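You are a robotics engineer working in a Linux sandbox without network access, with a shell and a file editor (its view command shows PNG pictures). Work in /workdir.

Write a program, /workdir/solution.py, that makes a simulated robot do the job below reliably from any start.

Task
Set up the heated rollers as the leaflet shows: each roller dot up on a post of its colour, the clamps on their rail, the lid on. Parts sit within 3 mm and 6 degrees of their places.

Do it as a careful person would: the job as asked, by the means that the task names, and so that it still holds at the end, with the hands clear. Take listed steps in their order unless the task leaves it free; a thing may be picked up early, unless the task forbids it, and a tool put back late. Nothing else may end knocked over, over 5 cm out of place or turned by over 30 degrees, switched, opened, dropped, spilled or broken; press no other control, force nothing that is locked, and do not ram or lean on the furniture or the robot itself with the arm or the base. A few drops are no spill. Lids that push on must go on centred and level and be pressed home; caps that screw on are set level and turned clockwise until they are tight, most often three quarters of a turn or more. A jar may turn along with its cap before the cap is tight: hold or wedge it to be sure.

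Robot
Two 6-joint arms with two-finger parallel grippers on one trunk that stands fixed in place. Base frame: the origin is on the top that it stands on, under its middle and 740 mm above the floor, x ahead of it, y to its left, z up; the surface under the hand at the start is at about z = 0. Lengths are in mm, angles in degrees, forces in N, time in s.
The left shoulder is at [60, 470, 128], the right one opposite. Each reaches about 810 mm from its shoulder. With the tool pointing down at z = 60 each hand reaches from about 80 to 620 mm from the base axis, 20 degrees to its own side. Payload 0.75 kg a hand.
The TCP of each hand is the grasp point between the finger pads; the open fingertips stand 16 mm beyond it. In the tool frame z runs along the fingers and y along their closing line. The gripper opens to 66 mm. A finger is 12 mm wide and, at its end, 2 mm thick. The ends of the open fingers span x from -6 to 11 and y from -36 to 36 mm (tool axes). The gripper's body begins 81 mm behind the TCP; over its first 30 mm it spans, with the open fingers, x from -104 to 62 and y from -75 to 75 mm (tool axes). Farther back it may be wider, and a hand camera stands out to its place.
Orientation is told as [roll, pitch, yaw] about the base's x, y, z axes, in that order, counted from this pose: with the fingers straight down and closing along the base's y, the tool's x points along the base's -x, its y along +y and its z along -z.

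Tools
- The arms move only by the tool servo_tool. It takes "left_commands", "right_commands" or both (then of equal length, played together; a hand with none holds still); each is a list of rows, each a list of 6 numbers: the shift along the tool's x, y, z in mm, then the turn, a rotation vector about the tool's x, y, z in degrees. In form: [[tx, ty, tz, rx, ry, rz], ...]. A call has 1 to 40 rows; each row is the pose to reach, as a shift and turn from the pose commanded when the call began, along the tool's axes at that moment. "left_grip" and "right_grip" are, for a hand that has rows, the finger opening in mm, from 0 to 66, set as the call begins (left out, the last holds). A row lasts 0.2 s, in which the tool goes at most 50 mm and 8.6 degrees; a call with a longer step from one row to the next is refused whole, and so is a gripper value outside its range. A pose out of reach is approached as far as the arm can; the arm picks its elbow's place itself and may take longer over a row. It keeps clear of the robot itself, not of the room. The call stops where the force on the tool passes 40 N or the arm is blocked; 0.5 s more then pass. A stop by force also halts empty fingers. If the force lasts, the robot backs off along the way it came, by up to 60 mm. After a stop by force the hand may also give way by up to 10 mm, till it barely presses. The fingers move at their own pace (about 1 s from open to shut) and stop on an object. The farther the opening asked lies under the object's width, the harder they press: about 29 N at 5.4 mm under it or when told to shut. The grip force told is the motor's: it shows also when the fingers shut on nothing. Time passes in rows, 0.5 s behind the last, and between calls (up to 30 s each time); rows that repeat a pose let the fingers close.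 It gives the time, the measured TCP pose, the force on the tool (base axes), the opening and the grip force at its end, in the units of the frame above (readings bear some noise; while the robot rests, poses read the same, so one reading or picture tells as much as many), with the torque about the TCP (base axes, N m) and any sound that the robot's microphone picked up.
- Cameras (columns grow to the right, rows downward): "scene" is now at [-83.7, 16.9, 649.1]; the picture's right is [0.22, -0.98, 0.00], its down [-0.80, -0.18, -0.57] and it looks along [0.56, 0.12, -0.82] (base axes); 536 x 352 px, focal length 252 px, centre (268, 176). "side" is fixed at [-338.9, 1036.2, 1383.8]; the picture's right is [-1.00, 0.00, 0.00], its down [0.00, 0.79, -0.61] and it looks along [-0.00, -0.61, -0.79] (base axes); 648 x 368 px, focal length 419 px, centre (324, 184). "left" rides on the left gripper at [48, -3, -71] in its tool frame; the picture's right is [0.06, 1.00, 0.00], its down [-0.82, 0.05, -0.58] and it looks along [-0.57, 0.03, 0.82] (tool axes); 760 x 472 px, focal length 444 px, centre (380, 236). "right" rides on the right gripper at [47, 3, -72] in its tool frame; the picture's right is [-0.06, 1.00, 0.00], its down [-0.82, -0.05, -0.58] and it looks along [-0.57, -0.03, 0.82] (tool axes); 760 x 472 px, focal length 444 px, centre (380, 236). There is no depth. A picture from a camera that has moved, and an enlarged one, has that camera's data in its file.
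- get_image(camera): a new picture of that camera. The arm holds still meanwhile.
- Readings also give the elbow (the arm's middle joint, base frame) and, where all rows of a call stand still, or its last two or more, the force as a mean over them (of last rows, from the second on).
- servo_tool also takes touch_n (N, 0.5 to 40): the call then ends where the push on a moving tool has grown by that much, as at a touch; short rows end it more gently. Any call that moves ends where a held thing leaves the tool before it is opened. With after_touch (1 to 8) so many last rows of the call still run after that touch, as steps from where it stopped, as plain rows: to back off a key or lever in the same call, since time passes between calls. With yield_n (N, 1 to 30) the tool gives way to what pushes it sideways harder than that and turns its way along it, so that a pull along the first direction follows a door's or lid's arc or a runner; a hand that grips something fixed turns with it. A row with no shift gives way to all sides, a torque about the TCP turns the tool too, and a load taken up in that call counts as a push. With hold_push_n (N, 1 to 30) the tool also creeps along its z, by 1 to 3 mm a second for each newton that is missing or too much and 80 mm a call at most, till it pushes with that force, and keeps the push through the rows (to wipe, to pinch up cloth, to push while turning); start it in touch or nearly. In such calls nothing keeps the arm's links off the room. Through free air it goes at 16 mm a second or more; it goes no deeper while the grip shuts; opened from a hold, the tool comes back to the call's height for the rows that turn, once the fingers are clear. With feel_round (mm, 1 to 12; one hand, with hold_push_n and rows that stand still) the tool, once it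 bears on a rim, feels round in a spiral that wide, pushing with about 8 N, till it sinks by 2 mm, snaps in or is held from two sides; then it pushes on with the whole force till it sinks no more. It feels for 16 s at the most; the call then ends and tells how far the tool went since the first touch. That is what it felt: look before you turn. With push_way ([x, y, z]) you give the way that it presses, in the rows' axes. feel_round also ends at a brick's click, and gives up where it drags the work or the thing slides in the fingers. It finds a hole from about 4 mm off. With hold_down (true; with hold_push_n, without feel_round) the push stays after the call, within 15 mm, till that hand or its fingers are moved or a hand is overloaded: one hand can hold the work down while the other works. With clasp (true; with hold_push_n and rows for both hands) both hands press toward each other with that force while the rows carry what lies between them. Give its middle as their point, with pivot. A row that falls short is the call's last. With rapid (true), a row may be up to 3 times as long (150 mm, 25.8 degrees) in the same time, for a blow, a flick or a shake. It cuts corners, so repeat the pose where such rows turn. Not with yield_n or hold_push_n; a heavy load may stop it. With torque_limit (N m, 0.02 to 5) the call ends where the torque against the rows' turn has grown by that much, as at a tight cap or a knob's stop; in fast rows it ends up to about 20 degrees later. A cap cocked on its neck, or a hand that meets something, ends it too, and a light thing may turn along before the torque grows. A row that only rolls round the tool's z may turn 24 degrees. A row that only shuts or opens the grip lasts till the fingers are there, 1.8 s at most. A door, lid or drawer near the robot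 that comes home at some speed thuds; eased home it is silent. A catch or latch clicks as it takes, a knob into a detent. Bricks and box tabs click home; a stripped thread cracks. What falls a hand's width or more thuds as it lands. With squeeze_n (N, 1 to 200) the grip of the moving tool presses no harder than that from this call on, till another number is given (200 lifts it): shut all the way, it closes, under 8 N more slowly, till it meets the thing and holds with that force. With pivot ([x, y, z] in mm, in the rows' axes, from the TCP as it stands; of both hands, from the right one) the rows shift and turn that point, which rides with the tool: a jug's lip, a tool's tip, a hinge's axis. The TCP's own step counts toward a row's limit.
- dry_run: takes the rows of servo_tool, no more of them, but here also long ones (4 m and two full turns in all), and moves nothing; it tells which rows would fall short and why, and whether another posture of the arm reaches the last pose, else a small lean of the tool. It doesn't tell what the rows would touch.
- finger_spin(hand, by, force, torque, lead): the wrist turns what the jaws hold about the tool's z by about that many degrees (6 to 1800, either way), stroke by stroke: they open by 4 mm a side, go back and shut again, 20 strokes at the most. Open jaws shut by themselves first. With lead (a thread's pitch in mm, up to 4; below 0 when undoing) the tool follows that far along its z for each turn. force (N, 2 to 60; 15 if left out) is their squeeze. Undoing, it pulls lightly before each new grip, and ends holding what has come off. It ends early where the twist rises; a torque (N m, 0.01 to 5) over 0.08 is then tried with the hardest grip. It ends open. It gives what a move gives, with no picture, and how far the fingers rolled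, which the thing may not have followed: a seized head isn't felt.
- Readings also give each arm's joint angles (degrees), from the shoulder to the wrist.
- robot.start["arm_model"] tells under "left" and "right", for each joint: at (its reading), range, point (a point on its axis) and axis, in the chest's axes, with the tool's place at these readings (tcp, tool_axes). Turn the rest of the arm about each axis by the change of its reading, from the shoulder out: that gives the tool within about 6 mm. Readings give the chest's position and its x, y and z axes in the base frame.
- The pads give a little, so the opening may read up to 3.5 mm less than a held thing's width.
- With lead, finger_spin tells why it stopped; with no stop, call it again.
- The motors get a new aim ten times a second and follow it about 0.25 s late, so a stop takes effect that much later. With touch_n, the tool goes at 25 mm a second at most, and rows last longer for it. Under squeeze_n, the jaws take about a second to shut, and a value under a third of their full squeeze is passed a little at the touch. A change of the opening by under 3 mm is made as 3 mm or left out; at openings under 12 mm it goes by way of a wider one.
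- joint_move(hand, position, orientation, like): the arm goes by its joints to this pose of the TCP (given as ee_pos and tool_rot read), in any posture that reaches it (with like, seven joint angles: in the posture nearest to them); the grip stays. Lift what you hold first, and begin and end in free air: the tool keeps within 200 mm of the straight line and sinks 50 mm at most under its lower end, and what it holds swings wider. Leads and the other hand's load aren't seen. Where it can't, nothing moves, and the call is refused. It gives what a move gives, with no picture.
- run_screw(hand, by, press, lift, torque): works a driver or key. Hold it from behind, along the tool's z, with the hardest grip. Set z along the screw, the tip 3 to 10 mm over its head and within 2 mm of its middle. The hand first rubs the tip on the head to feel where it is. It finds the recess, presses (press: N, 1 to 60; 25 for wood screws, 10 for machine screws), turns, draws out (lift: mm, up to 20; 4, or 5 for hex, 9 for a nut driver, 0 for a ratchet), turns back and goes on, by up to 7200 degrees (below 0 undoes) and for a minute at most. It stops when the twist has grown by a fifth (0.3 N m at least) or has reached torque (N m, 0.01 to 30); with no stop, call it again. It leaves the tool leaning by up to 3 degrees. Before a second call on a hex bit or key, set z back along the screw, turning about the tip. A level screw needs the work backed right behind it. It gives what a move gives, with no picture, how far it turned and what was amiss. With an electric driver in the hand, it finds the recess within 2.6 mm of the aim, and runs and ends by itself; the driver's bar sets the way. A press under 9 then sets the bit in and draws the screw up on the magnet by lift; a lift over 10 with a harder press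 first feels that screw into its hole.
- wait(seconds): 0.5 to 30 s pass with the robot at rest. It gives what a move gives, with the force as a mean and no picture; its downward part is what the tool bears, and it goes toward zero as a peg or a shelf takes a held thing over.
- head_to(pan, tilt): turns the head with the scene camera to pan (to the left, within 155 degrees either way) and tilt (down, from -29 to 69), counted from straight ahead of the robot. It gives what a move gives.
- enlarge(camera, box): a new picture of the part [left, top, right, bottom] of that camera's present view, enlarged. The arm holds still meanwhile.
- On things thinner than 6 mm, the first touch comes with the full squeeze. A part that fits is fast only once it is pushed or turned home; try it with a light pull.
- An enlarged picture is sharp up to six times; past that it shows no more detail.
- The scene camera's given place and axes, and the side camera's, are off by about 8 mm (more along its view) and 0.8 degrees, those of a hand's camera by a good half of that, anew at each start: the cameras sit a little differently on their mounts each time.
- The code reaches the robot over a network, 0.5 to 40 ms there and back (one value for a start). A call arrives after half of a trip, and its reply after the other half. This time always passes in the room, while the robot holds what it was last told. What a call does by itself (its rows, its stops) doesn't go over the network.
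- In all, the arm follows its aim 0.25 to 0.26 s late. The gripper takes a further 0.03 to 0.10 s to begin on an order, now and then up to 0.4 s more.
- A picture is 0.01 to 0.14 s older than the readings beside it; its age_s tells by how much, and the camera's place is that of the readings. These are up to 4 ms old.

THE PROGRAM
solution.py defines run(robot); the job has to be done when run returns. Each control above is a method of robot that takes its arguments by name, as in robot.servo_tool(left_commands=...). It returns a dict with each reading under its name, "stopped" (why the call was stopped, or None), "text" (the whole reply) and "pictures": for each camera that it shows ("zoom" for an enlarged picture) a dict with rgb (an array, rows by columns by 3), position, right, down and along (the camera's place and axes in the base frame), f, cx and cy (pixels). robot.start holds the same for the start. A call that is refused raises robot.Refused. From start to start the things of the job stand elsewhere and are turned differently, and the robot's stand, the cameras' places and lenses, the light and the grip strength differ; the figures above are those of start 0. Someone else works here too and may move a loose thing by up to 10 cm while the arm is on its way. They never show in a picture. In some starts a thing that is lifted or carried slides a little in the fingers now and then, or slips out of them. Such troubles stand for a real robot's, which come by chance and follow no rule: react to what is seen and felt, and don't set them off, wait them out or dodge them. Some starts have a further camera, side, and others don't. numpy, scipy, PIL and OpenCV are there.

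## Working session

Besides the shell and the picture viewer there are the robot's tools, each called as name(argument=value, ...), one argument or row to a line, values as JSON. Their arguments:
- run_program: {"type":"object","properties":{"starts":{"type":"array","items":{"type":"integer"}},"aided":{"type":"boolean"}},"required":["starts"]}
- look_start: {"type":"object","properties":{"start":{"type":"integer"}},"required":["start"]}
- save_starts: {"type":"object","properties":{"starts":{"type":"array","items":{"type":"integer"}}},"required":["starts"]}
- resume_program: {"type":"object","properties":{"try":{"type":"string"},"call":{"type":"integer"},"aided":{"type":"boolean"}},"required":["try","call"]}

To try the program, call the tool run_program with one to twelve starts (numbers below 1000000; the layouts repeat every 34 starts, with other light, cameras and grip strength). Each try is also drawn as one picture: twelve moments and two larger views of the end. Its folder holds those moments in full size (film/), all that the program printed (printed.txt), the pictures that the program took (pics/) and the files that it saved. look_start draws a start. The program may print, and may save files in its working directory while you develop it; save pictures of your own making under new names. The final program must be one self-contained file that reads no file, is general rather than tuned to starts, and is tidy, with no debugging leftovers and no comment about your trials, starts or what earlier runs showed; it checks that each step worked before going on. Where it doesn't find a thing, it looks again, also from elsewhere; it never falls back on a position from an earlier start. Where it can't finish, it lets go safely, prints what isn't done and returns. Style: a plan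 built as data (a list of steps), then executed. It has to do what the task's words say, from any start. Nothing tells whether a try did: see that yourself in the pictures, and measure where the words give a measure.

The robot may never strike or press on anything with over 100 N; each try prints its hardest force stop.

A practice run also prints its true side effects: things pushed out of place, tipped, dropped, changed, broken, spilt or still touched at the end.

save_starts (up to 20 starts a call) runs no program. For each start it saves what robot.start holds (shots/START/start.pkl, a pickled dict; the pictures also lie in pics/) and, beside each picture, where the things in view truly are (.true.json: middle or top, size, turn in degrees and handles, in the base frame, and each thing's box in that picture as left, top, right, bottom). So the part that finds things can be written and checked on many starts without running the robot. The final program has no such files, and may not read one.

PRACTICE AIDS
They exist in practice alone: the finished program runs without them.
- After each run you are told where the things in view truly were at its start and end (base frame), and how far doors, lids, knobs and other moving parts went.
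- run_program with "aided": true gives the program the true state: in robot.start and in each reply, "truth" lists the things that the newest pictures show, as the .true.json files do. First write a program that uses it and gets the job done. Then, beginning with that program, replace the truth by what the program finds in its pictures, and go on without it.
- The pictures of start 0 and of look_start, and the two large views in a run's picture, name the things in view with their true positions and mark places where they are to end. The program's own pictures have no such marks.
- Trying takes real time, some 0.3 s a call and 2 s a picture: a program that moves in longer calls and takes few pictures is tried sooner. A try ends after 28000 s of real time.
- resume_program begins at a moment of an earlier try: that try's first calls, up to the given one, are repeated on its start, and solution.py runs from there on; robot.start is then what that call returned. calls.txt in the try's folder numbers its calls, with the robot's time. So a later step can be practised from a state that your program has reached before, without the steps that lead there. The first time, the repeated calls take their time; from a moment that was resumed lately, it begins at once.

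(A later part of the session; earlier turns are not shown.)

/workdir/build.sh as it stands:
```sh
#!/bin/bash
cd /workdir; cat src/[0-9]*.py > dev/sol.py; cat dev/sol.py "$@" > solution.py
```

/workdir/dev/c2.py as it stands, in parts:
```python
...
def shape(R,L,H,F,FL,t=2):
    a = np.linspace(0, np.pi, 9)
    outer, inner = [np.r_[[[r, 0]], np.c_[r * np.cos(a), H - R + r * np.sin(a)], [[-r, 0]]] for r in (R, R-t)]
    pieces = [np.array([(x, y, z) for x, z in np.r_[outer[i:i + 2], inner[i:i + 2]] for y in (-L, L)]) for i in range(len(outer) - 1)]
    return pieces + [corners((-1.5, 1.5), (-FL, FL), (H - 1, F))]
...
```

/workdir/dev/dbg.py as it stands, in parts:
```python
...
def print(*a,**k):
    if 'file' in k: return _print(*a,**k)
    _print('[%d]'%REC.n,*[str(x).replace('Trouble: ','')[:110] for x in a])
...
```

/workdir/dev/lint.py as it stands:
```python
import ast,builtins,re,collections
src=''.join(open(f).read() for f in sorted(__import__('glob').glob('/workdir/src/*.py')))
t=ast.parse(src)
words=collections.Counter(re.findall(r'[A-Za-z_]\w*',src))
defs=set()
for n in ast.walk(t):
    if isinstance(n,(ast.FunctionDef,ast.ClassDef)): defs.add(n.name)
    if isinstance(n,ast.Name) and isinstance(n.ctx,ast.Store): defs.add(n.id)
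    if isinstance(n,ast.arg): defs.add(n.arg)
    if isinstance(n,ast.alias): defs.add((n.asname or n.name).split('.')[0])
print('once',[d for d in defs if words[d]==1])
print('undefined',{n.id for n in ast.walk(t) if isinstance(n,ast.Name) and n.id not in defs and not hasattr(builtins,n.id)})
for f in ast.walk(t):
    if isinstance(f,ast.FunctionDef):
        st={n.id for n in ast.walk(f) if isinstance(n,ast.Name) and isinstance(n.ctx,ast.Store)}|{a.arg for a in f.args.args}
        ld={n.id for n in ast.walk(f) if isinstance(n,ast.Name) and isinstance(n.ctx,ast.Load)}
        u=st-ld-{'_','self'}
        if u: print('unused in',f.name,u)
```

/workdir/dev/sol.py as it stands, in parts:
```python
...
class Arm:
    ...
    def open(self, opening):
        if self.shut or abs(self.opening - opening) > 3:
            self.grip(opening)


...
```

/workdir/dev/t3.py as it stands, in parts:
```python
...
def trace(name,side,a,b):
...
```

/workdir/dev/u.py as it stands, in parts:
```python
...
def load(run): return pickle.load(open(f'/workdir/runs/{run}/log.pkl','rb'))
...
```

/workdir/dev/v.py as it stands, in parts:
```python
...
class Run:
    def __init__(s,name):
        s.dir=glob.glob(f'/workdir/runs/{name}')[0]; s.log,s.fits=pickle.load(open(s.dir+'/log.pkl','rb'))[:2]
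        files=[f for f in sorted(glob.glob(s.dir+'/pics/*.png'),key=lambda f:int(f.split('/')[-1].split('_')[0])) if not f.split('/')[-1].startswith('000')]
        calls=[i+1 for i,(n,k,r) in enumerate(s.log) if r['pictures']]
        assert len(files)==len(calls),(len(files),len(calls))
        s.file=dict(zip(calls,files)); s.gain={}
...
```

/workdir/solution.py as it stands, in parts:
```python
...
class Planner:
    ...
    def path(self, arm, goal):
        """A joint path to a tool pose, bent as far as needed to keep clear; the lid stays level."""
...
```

run_program(
  starts=[96,130,164,64,65,88],
)

```text
start 96: the program ran to its end; ended at 731 s after 473 calls; force stops 0; side effects: none; picture: runs/040_start96/film.png
truly, at the start (base frame, mm): roller heater middle [338.0, -19.0, 47.0], turned -161.0 degrees; large purple hair roller middle [281.0, -185.0, 35.0], turned 90.0 degrees; large purple hair roller middle [397.0, -235.0, 35.0], turned 90.0 degrees; large purple hair roller middle [339.0, -285.0, 35.0], turned 90.0 degrees; large purple hair roller middle [455.0, -335.0, 35.0], turned 90.0 degrees; medium pink hair roller middle [455.0, -185.0, 35.0], turned 90.0 degrees; medium pink hair roller middle [339.0, -235.0, 35.0], turned 90.0 degrees; medium pink hair roller middle [397.0, -285.0, 35.0], turned 90.0 degrees; medium pink hair roller middle [155.0, -352.0, 31.0], turned 73.0 degrees; small teal hair roller middle [339.0, -185.0, 35.0], turned 90.0 degrees; small teal hair roller middle [455.0, -235.0, 35.0], turned 90.0 degrees; small teal hair roller middle [88.0, -237.0, 31.0], turned 168.0 degrees; small teal hair roller middle [397.0, -335.0, 35.0], turned 90.0 degrees; small teal hair roller middle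 [397.0, -185.0, 35.0], turned 90.0 degrees; yellow roller clamp middle [168.0, -213.0, 19.0], turned 36.0 degrees; yellow roller clamp middle [339.0, -383.0, 23.0], turned -15.0 degrees
truly, at the end (base frame, mm): roller heater middle [338.0, -19.0, 47.0], turned -161.0 degrees; large purple hair roller middle [352.0, -61.0, 79.0], turned 78.0 degrees; large purple hair roller middle [302.0, -78.0, 79.0], turned 107.0 degrees; large purple hair roller middle [452.0, -26.0, 79.0], turned 109.0 degrees; large purple hair roller middle [402.0, -43.0, 79.0], turned 121.0 degrees; medium pink hair roller middle [339.0, -20.0, 79.0], turned 138.0 degrees; medium pink hair roller middle [389.0, -3.0, 79.0], turned 133.0 degrees; medium pink hair roller middle [439.0, 14.0, 79.0], turned -25.0 degrees; medium pink hair roller middle [288.0, -38.0, 79.0], turned 167.0 degrees; small teal hair roller middle [390.0, 40.0, 79.0], turned 109.0 degrees; small teal hair roller middle [430.0, 52.0, 79.0], turned 139.0 degrees; small teal hair roller middle [272.0, -1.0, 79.0], turned -113.0 degrees; small teal hair roller middle [311.0, 13.0, 79.0], turned 170.0 degrees; small teal hair roller middle [351.0, 26.0, 79.0], turned 108.0 degrees; yellow roller clamp middle [220.0, -9.0, 67.0], turned 19.0 degrees; yellow roller clamp middle [230.0, -39.0, 67.0], turned 19.0 degrees
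[473] The rollers, the clamps and the lid are in place.
[473] calls 473 sim 731 real 704

start 130: the program ran to its end; ended at 669 s after 420 calls; force stops 0; side effects: none; picture: runs/040_start130/film.png
truly, at the start (base frame, mm): roller heater middle [338.0, -19.0, 47.0], turned -161.0 degrees; large purple hair roller middle [281.0, -185.0, 35.0], turned 90.0 degrees; large purple hair roller middle [397.0, -235.0, 35.0], turned 90.0 degrees; large purple hair roller middle [339.0, -285.0, 35.0], turned 90.0 degrees; large purple hair roller middle [455.0, -335.0, 35.0], turned 90.0 degrees; medium pink hair roller middle [455.0, -185.0, 35.0], turned 90.0 degrees; medium pink hair roller middle [339.0, -235.0, 35.0], turned 90.0 degrees; medium pink hair roller middle [397.0, -285.0, 35.0], turned 90.0 degrees; medium pink hair roller middle [155.0, -352.0, 31.0], turned 73.0 degrees; small teal hair roller middle [339.0, -185.0, 35.0], turned 90.0 degrees; small teal hair roller middle [455.0, -235.0, 35.0], turned 90.0 degrees; small teal hair roller middle [88.0, -237.0, 31.0], turned 168.0 degrees; small teal hair roller middle [397.0, -335.0, 35.0], turned 90.0 degrees; small teal hair roller middle [397.0, -185.0, 35.0], turned 90.0 degrees; yellow roller clamp middle [168.0, -213.0, 19.0], turned 36.0 degrees; yellow roller clamp middle [339.0, -383.0, 23.0], turned -15.0 degrees
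truly, at the end (base frame, mm): roller heater middle [338.0, -19.0, 47.0], turned -161.0 degrees; large purple hair roller middle [352.0, -60.0, 79.0], turned 78.0 degrees; large purple hair roller middle [302.0, -77.0, 79.0], turned 106.0 degrees; large purple hair roller middle [452.0, -26.0, 79.0], turned 109.0 degrees; large purple hair roller middle [402.0, -43.0, 79.0], turned 122.0 degrees; medium pink hair roller middle [338.0, -20.0, 79.0], turned 139.0 degrees; medium pink hair roller middle [389.0, -4.0, 79.0], turned 137.0 degrees; medium pink hair roller middle [439.0, 14.0, 79.0], turned -26.0 degrees; medium pink hair roller middle [288.0, -37.0, 79.0], turned 166.0 degrees; small teal hair roller middle [390.0, 39.0, 79.0], turned 107.0 degrees; small teal hair roller middle [430.0, 52.0, 79.0], turned 139.0 degrees; small teal hair roller middle [272.0, -1.0, 79.0], turned -114.0 degrees; small teal hair roller middle [311.0, 12.0, 79.0], turned 169.0 degrees; small teal hair roller middle [350.0, 26.0, 79.0], turned 106.0 degrees; yellow roller clamp middle [220.0, -9.0, 67.0], turned 19.0 degrees; yellow roller clamp middle [230.0, -38.0, 67.0], turned 19.0 degrees
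[420] The rollers, the clamps and the lid are in place.
[420] calls 420 sim 669 real 640

start 164: the program ran to its end; ended at 724 s after 443 calls; force stops 0; side effects: none; picture: runs/040_start164/film.png
truly, at the start (base frame, mm): roller heater middle [338.0, -19.0, 47.0], turned -161.0 degrees; large purple hair roller middle [281.0, -185.0, 35.0], turned 90.0 degrees; large purple hair roller middle [397.0, -235.0, 35.0], turned 90.0 degrees; large purple hair roller middle [339.0, -285.0, 35.0], turned 90.0 degrees; large purple hair roller middle [455.0, -335.0, 35.0], turned 90.0 degrees; medium pink hair roller middle [455.0, -185.0, 35.0], turned 90.0 degrees; medium pink hair roller middle [339.0, -235.0, 35.0], turned 90.0 degrees; medium pink hair roller middle [397.0, -285.0, 35.0], turned 90.0 degrees; medium pink hair roller middle [155.0, -352.0, 31.0], turned 73.0 degrees; small teal hair roller middle [339.0, -185.0, 35.0], turned 90.0 degrees; small teal hair roller middle [455.0, -235.0, 35.0], turned 90.0 degrees; small teal hair roller middle [88.0, -237.0, 31.0], turned 168.0 degrees; small teal hair roller middle [397.0, -335.0, 35.0], turned 90.0 degrees; small teal hair roller middle [397.0, -185.0, 35.0], turned 90.0 degrees; yellow roller clamp middle [168.0, -213.0, 19.0], turned 36.0 degrees; yellow roller clamp middle [339.0, -383.0, 23.0], turned -15.0 degrees
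truly, at the end (base frame, mm): roller heater middle [338.0, -20.0, 47.0], turned -162.0 degrees; large purple hair roller middle [352.0, -61.0, 79.0], turned 82.0 degrees; large purple hair roller middle [302.0, -78.0, 79.0], turned 108.0 degrees; large purple hair roller middle [452.0, -28.0, 79.0], turned 109.0 degrees; large purple hair roller middle [402.0, -45.0, 79.0], turned 123.0 degrees; medium pink hair roller middle [339.0, -22.0, 79.0], turned 123.0 degrees; medium pink hair roller middle [389.0, -4.0, 79.0], turned 136.0 degrees; medium pink hair roller middle [439.0, 12.0, 79.0], turned -25.0 degrees; medium pink hair roller middle [288.0, -38.0, 79.0], turned 167.0 degrees; small teal hair roller middle [390.0, 38.0, 79.0], turned 103.0 degrees; small teal hair roller middle [430.0, 51.0, 79.0], turned 146.0 degrees; small teal hair roller middle [272.0, -2.0, 79.0], turned -114.0 degrees; small teal hair roller middle [311.0, 12.0, 79.0], turned 169.0 degrees; small teal hair roller middle [351.0, 24.0, 79.0], turned 106.0 degrees; yellow roller clamp middle [219.0, -9.0, 67.0], turned -162.0 degrees; yellow roller clamp middle [230.0, -38.0, 67.0], turned 19.0 degrees
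[292] the clamp part has turned in the fingers
[443] The rollers, the clamps and the lid are in place.
[443] calls 443 sim 724 real 727

start 64: the program ran to its end; ended at 683 s after 462 calls; force stops 0; side effects: none; picture: runs/040_start64/film.png
truly, at the start (base frame, mm): roller heater middle [348.0, 25.0, 47.0], turned -90.0 degrees; large purple hair roller middle [281.0, -185.0, 35.0], turned 90.0 degrees; large purple hair roller middle [397.0, -235.0, 35.0], turned 90.0 degrees; large purple hair roller middle [339.0, -285.0, 35.0], turned 90.0 degrees; large purple hair roller middle [455.0, -335.0, 35.0], turned 90.0 degrees; medium pink hair roller middle [455.0, -185.0, 35.0], turned 90.0 degrees; medium pink hair roller middle [339.0, -235.0, 35.0], turned 90.0 degrees; medium pink hair roller middle [397.0, -285.0, 35.0], turned 90.0 degrees; medium pink hair roller middle [281.0, -293.0, 35.0], turned 69.0 degrees; small teal hair roller middle [339.0, -185.0, 35.0], turned 90.0 degrees; small teal hair roller middle [455.0, -235.0, 35.0], turned 90.0 degrees; small teal hair roller middle [212.0, -415.0, 31.0], turned 91.0 degrees; small teal hair roller middle [397.0, -335.0, 35.0], turned 90.0 degrees; small teal hair roller middle [397.0, -185.0, 35.0], turned 90.0 degrees; yellow roller clamp middle [199.0, -271.0, 19.0], turned 66.0 degrees; yellow roller clamp middle [339.0, -383.0, 23.0], turned -15.0 degrees
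truly, at the end (base frame, mm): roller heater middle [348.0, 25.0, 47.0], turned -90.0 degrees; large purple hair roller middle [392.0, 78.0, 79.0], turned 87.0 degrees; large purple hair roller middle [392.0, -27.0, 79.0], turned 89.0 degrees; large purple hair roller middle [392.0, 26.0, 79.0], turned 120.0 degrees; large purple hair roller middle [392.0, 131.0, 79.0], turned 168.0 degrees; medium pink hair roller middle [350.0, 131.0, 79.0], turned 128.0 degrees; medium pink hair roller middle [350.0, 78.0, 79.0], turned 119.0 degrees; medium pink hair roller middle [350.0, 26.0, 79.0], turned 105.0 degrees; medium pink hair roller middle [350.0, -27.0, 79.0], turned 53.0 degrees; small teal hair roller middle [310.0, 93.0, 79.0], turned 117.0 degrees; small teal hair roller middle [310.0, 135.0, 79.0], turned 134.0 degrees; small teal hair roller middle [310.0, -32.0, 79.0], turned 105.0 degrees; small teal hair roller middle [310.0, 52.0, 79.0], turned 134.0 degrees; small teal hair roller middle [310.0, 9.0, 79.0], turned 99.0 degrees; yellow roller clamp middle [395.0, -84.0, 67.0], turned -90.0 degrees; yellow roller clamp middle [303.0, -83.0, 67.0], turned -90.0 degrees
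[30] a purple part has slipped out of the fingers
[66] no ring or dot on the heater shows where it should
[462] The rollers, the clamps and the lid are in place.
[462] calls 462 sim 683 real 679

start 65: the program ran to its end; ended at 839 s after 489 calls; force stops 0; side effects: none; picture: runs/040_start65/film.png
truly, at the start (base frame, mm): roller heater middle [348.0, 85.0, 47.0], turned 174.0 degrees; large purple hair roller middle [281.0, -185.0, 35.0], turned 90.0 degrees; large purple hair roller middle [397.0, -235.0, 35.0], turned 90.0 degrees; large purple hair roller middle [339.0, -285.0, 35.0], turned 90.0 degrees; large purple hair roller middle [455.0, -335.0, 35.0], turned 90.0 degrees; medium pink hair roller middle [455.0, -185.0, 35.0], turned 90.0 degrees; medium pink hair roller middle [339.0, -235.0, 35.0], turned 90.0 degrees; medium pink hair roller middle [397.0, -285.0, 35.0], turned 90.0 degrees; medium pink hair roller middle [215.0, -226.0, 31.0], turned 12.0 degrees; small teal hair roller middle [339.0, -185.0, 35.0], turned 90.0 degrees; small teal hair roller middle [455.0, -235.0, 35.0], turned 90.0 degrees; small teal hair roller middle [283.0, -355.0, 35.0], turned -107.0 degrees; small teal hair roller middle [397.0, -335.0, 35.0], turned 90.0 degrees; small teal hair roller middle [397.0, -185.0, 35.0], turned 90.0 degrees; yellow roller clamp middle [106.0, -211.0, 19.0], turned -31.0 degrees; yellow roller clamp middle [339.0, -383.0, 23.0], turned -15.0 degrees
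truly, at the end (base frame, mm): roller heater middle [348.0, 85.0, 47.0], turned 174.0 degrees; large purple hair roller middle [344.0, 41.0, 79.0], turned 99.0 degrees; large purple hair roller middle [291.0, 46.0, 79.0], turned 99.0 degrees; large purple hair roller middle [396.0, 36.0, 79.0], turned 121.0 degrees; large purple hair roller middle [449.0, 31.0, 79.0], turned 129.0 degrees; medium pink hair roller middle [400.0, 78.0, 79.0], turned 144.0 degrees; medium pink hair roller middle [347.0, 83.0, 79.0], turned 145.0 degrees; medium pink hair roller middle [453.0, 72.0, 79.0], turned 161.0 degrees; medium pink hair roller middle [295.0, 88.0, 79.0], turned -39.0 degrees; small teal hair roller middle [419.0, 115.0, 79.0], turned 129.0 degrees; small teal hair roller middle [461.0, 112.0, 79.0], turned 160.0 degrees; small teal hair roller middle [378.0, 119.0, 79.0], turned -45.0 degrees; small teal hair roller middle [295.0, 128.0, 79.0], turned 159.0 degrees; small teal hair roller middle [336.0, 124.0, 79.0], turned 144.0 degrees; yellow roller clamp middle [235.0, 50.0, 67.0], turned 175.0 degrees; yellow roller clamp middle [240.0, 111.0, 67.0], turned -6.0 degrees
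[489] The rollers, the clamps and the lid are in place.
[489] calls 489 sim 839 real 822

start 88: the program ran to its end; ended at 726 s after 450 calls; force stops 0; side effects: none; picture: runs/040_start88/film.png
truly, at the start (base frame, mm): roller heater middle [272.0, 44.0, 47.0], turned -171.0 degrees; large purple hair roller middle [281.0, -185.0, 35.0], turned 90.0 degrees; large purple hair roller middle [397.0, -235.0, 35.0], turned 90.0 degrees; large purple hair roller middle [339.0, -285.0, 35.0], turned 90.0 degrees; large purple hair roller middle [455.0, -335.0, 35.0], turned 90.0 degrees; medium pink hair roller middle [455.0, -185.0, 35.0], turned 90.0 degrees; medium pink hair roller middle [339.0, -235.0, 35.0], turned 90.0 degrees; medium pink hair roller middle [397.0, -285.0, 35.0], turned 90.0 degrees; medium pink hair roller middle [228.0, -251.0, 31.0], turned 125.0 degrees; small teal hair roller middle [339.0, -185.0, 35.0], turned 90.0 degrees; small teal hair roller middle [455.0, -235.0, 35.0], turned 90.0 degrees; small teal hair roller middle [157.0, -387.0, 31.0], turned -49.0 degrees; small teal hair roller middle [397.0, -335.0, 35.0], turned 90.0 degrees; small teal hair roller middle [397.0, -185.0, 35.0], turned 90.0 degrees; yellow roller clamp middle [153.0, -240.0, 19.0], turned 131.0 degrees; yellow roller clamp middle [339.0, -383.0, 23.0], turned -15.0 degrees
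truly, at the end (base frame, mm): roller heater middle [272.0, 44.0, 47.0], turned -171.0 degrees; large purple hair roller middle [279.0, 1.0, 79.0], turned 84.0 degrees; large purple hair roller middle [227.0, -7.0, 79.0], turned 112.0 degrees; large purple hair roller middle [332.0, 9.0, 79.0], turned 129.0 degrees; large purple hair roller middle [384.0, 17.0, 79.0], turned 127.0 degrees; medium pink hair roller middle [378.0, 59.0, 79.0], turned 173.0 degrees; medium pink hair roller middle [325.0, 51.0, 79.0], turned 128.0 degrees; medium pink hair roller middle [272.0, 43.0, 79.0], turned 129.0 degrees; medium pink hair roller middle [221.0, 35.0, 79.0], turned 138.0 degrees; small teal hair roller middle [292.0, 86.0, 79.0], turned 98.0 degrees; small teal hair roller middle [375.0, 98.0, 79.0], turned 162.0 degrees; small teal hair roller middle [211.0, 73.0, 79.0], turned -73.0 degrees; small teal hair roller middle [252.0, 80.0, 79.0], turned 159.0 degrees; small teal hair roller middle [334.0, 92.0, 79.0], turned 112.0 degrees; yellow roller clamp middle [167.0, 11.0, 67.0], turned -171.0 degrees; yellow roller clamp middle [157.0, 75.0, 67.0], turned 9.0 degrees
[450] The rollers, the clamps and the lid are in place.
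[450] calls 450 sim 726 real 751
```

```bash
cd /workdir; for r in runs/040_*; do grep -A2 "PUT ('lid'" $r/trace.txt | grep travel | sed "s|^|$(basename $r) |" | cut -c1-150; done; cat dev/l3.py; ls runs/040_start96/pics | tail -8; cat dev/p1.py | head -30
cd dev; cat > t4.py <<'E'
from p1 import *
import sys,re
for name in sys.argv[1:]:
    log=pickle.load(open(f'/workdir/runs/{name}/log.pkl','rb'))[0]
    L=open(f'/workdir/runs/{name}/trace.txt').read().split('\n')
    n=[int(l[1:].split()[0]) for l in L if "PUT ('lid'" in l and 'home' in l][-1]
    for i in range(n-5,n+6):
        nm,k,r=log[i]
        if nm=='servo_tool':
            s='left' if 'left_commands' in k else 'right'
            print(name,i+1,s,r[s+'_ee_pos'],r[s+'_force'])
E
python t4.py 040_start96 040_start130 040_start164 039_start28
```

```text
040_start130 [387 608s]   travel l [151.  176.4 241.5] lean 0 q [-74. -10.  99.   3.  92.   1.] miss [-0.6  1.8 -0.7]
040_start130 [407 645s]   travel r [337.5 -20.6 241.8] lean 45 q [ 71.  14.  80. -42.  61.  65.] miss [ 2.6 -2.   1. ]
040_start164 [408 662s]   travel l [150.8 177.  239.7] lean 0 q [-74. -10.  99.   3.  91.   1.] miss [ 1.1  0.2 -0.7]
040_start164 [430 700s]   travel r [337.2 -20.2 238.5] lean 45 q [ 72.  14.  81. -42.  60.  66.] miss [ 1.5 -2.1  1.4]
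040_start64 [450 660s]   travel l [350.7  16.9 239.9] lean 10 q [-55.  36.  35.  -4. 103.  34.] miss [ 0.6  2.2 -0.2]
040_start65 [477 817s]   travel l [353.8  87.7 242.3] lean 0 q [-52.  27.  49.  -2. 104. -46.] miss [ 0.1 -1.1  1.9]
040_start88 [436 701s]   travel l [272.3  43.7 241.3] lean 0 q [-64.  26.  50.   1. 102. -73.] miss [-1.  -2.4  1.2]
040_start96 [436 667s]   travel l [151.  176.3 241.2] lean 0 q [-74. -10.  99.   3.  92.   1.] miss [ 0.7  2.8 -0.9]
040_start96 [460 707s]   travel r [338.8 -19.7 243.3] lean 45 q [ 71.  14.  79. -42.  60.  65.] miss [1.8 0.8 3.3]
# the lid checks of runs, cropped to the joint
from v import *
import re
ims=[]
for pat in sys.argv[1:]:
  for d in sorted(glob.glob('/workdir/runs/'+pat)):
    name=d.split('/')[-1]; r=Run(name)
    for n in [int(m) for m in re.findall(r'\[(\d+) \d+s\]\s+GAPES',open(d+'/trace.txt').read())][-2:]:
        v=r.view(n); h,w=v.rgb.shape[:2]; a=np.clip(v.rgb*1.25,0,255).astype(np.uint8)[:int(h*.55)]
        a=cv2.resize(a,(500,170),interpolation=cv2.INTER_AREA); cv2.putText(a,name[4:]+':%d'%n,(5,16),0,.5,(255,255,0),2); ims.append(a)
while len(ims)%4: ims.append(ims[0]*0)
save('g',grid(ims,4))
502_zoom.json
502_zoom.png
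503_zoom.json
503_zoom.png
516_right.json
516_right.png
518_right.json
518_right.png
from v import *
np.set_printoptions(precision=2)
def data(name,side):
    log=pickle.load(open(f'/workdir/runs/{name}/log.pkl','rb'))[0]
    n=name.split('start')[1]; st=pickle.load(open(f'/workdir/shots/{n}/start.pkl','rb'))
    ch=Chain(np.add(st['chest position'],st['arm_model'][side]['point'][1]))
    def rd(r): return ch.inverse(pose(r[side+'_ee_pos'],Rotation.from_euler('xyz',r[side+'_tool_rot'],degrees=True).as_matrix()@TOOL_DOWN))
    q=rd(st); C=ch.forward(q-SAG_PER_NM*weight_torques(q)); out=[]
    for i,(nm,k,r) in enumerate(log):
        if nm=='servo_tool' and side+'_commands' in k:
            rows=np.array(k[side+'_commands']); P=np.array([C]+[C@pose(x[:3],turn(x[3:]*DEG)) for x in rows]); Q=ch.inverse(P); C=P[-1]
            q1=rd(r); out.append(dict(n=i+1,q0=q,q=q1,Q=Q,F=np.array(r[side+'_force']),M=np.array(r[side+'_torque']),grip=side+'_grip' in k)); q=q1
    return out,ch
if __name__=='__main__':
  for s in (0,3,4,9,13,18):
    for side in ('right','left'):
        D,ch=data(f'020_start{s}',side); line=''
        for j in range(6):
            A=[];b=[]
            for d in D:
                Q=d['Q'][:,j]
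                if len(Q)<8 or abs(Q[-1]-Q[-2])>1e-5: continue
                st=np.diff(Q[-7:-1])
                if not((st>0).all() or (st<0).all()) or abs(st.sum())<2.5*DEG: continue
                sg=np.sign(st.sum()); tau=weight_torques(d['q'])[j]
                A.append([sg*play(d['q'])[j]/DEG,1]+([-SAG_PER_NM*tau/DEG] if j in(1,2) else [])); b.append((Q[-1]-d['q'][j])/DEG)
            if len(b)<6: line+=' | -'; continue
            A=np.array(A);b=np.array(b); x=np.linalg.lstsq(A,b,rcond=None)[0]
            line+=' | k%.2f o%.2f%s r%.2f'%(x[0],x[1],' s%.2f'%x[2] if len(x)>2 else '',(A@x-b).std())
        print(s,side[0],len(D),line)
040_start96 452 right [146.9, 183.0, 236.4] [-3.1, -8.9, -5.9]
040_start96 457 right [209.8, 170.9, 262.8] [2.1, 10.1, 1.4]
040_start96 458 right [265.8, 124.5, 272.5] [1.6, 7.1, -0.9]
040_start96 459 right [313.3, 56.2, 272.6] [-0.2, -0.1, -4.0]
040_start96 460 right [335.9, -12.2, 251.7] [1.9, 5.9, -1.7]
040_start96 461 right [330.8, -23.7, 229.2] [1.3, 4.6, -1.3]
040_start96 462 right [330.2, -24.1, 208.6] [0.3, 1.5, -0.4]
040_start130 399 right [141.2, 183.0, 108.7] [1.1, 1.0, 1.1]
040_start130 400 right [147.8, 181.4, 237.6] [-2.3, -9.8, -6.1]
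040_start130 404 right [213.3, 165.7, 260.0] [2.9, 10.1, 0.4]
040_start130 405 right [269.9, 120.0, 270.7] [1.3, 9.2, -0.1]
040_start130 406 right [314.3, 56.3, 272.8] [1.8, 6.3, -1.5]
040_start130 407 right [334.8, -15.6, 248.1] [2.3, 6.2, -2.4]
040_start130 408 right [328.7, -24.8, 228.9] [2.1, 5.6, -1.5]
040_start130 409 right [328.7, -24.4, 207.0] [0.0, 0.4, -0.8]
040_start164 422 right [141.6, 180.7, 105.1] [-0.3, 0.6, 1.5]
040_start164 423 right [147.6, 179.7, 232.6] [-1.0, -9.1, -5.2]
040_start164 427 right [206.7, 164.4, 258.2] [3.0, 9.1, 0.5]
040_start164 428 right [265.0, 119.5, 266.4] [1.9, 8.1, 0.0]
040_start164 429 right [310.0, 56.9, 269.8] [1.6, 6.5, -1.1]
040_start164 430 right [333.0, -16.3, 245.0] [1.4, 5.0, -1.1]
040_start164 431 right [328.5, -23.6, 225.4] [1.1, 5.4, -2.1]
040_start164 432 right [327.0, -24.9, 203.5] [0.7, 0.0, 0.0]
039_start28 459 right [146.2, 182.6, 233.3] [-1.2, -9.4, -5.8]
039_start28 464 right [331.7, -11.8, 224.9] [2.0, 5.7, -2.0]
039_start28 465 right [328.3, -23.9, 224.2] [1.8, 5.5, -1.1]
039_start28 466 right [327.6, -24.8, 200.9] [0.2, 1.4, -0.4]
039_start28 467 right [326.7, -23.1, 171.5] [0.3, -0.3, -0.9]
039_start28 468 right [331.7, -11.8, 147.6] [-2.1, -6.4, 0.2]
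039_start28 469 right [331.7, -11.8, 147.6] [-1.0, 0.2, -1.7]
```

```bash
cd /workdir/dev; cat > l4.py <<'E'
# the last two hand pictures of runs
import glob,sys,cv2,numpy as np,os
ims=[]
for pat in sys.argv[2:]:
  for d in sorted(glob.glob('/workdir/runs/'+pat)):
    fs=sorted([f for f in glob.glob(d+'/pics/*.png') if f.endswith(('left.png','right.png'))],key=lambda f:int(os.path.basename(f).split('_')[0]))[-2:]
    for f in fs:
        a=cv2.imread(f); h,w=a.shape[:2]; a=np.clip(a[:int(h*.6)]*1.2,0,255).astype(np.uint8)
        a=cv2.resize(a,(500,186),interpolation=cv2.INTER_AREA); cv2.putText(a,d.split('_')[-1],(5,16),0,.55,(0,255,255),2); ims.append(a)
while len(ims)%4: ims.append(ims[0]*0)
cv2.imwrite(sys.argv[1],np.vstack([np.hstack(ims[i:i+4]) for i in range(0,len(ims),4)]))
E
python l4.py lids040.png '040_*'; cd ..; ./build.sh; cd dev; python lint.py; cd ..; awk 'length>120' solution.py | wc -l; grep -n "open(\|pickle\|truth\|print(\|import " solution.py; grep -n -i "start [0-9]\|trial\|earlier\|debug\|run 0" solution.py; wc -l solution.py
```

```text
once ['__getitem__', '__contains__']
undefined {'refusal', 'trouble'}
0
7:import itertools
8:from dataclasses import dataclass, replace
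9:from functools import partial
11:import cv2
12:import numpy as np
13:from scipy.spatial.transform import Rotation
863:    def open(self, opening):
1651:        arm.open(opening)
1701:        arm.open(grasp.wide_opening())
1902:                print(f'Trouble: {trouble}')
1928:                print(f'Trouble: {trouble}')
1943:    print(f'Not in place: {", ".join(undone)}.' if undone else 'The rollers, the clamps and the lid are in place.')
1943 solution.py
```

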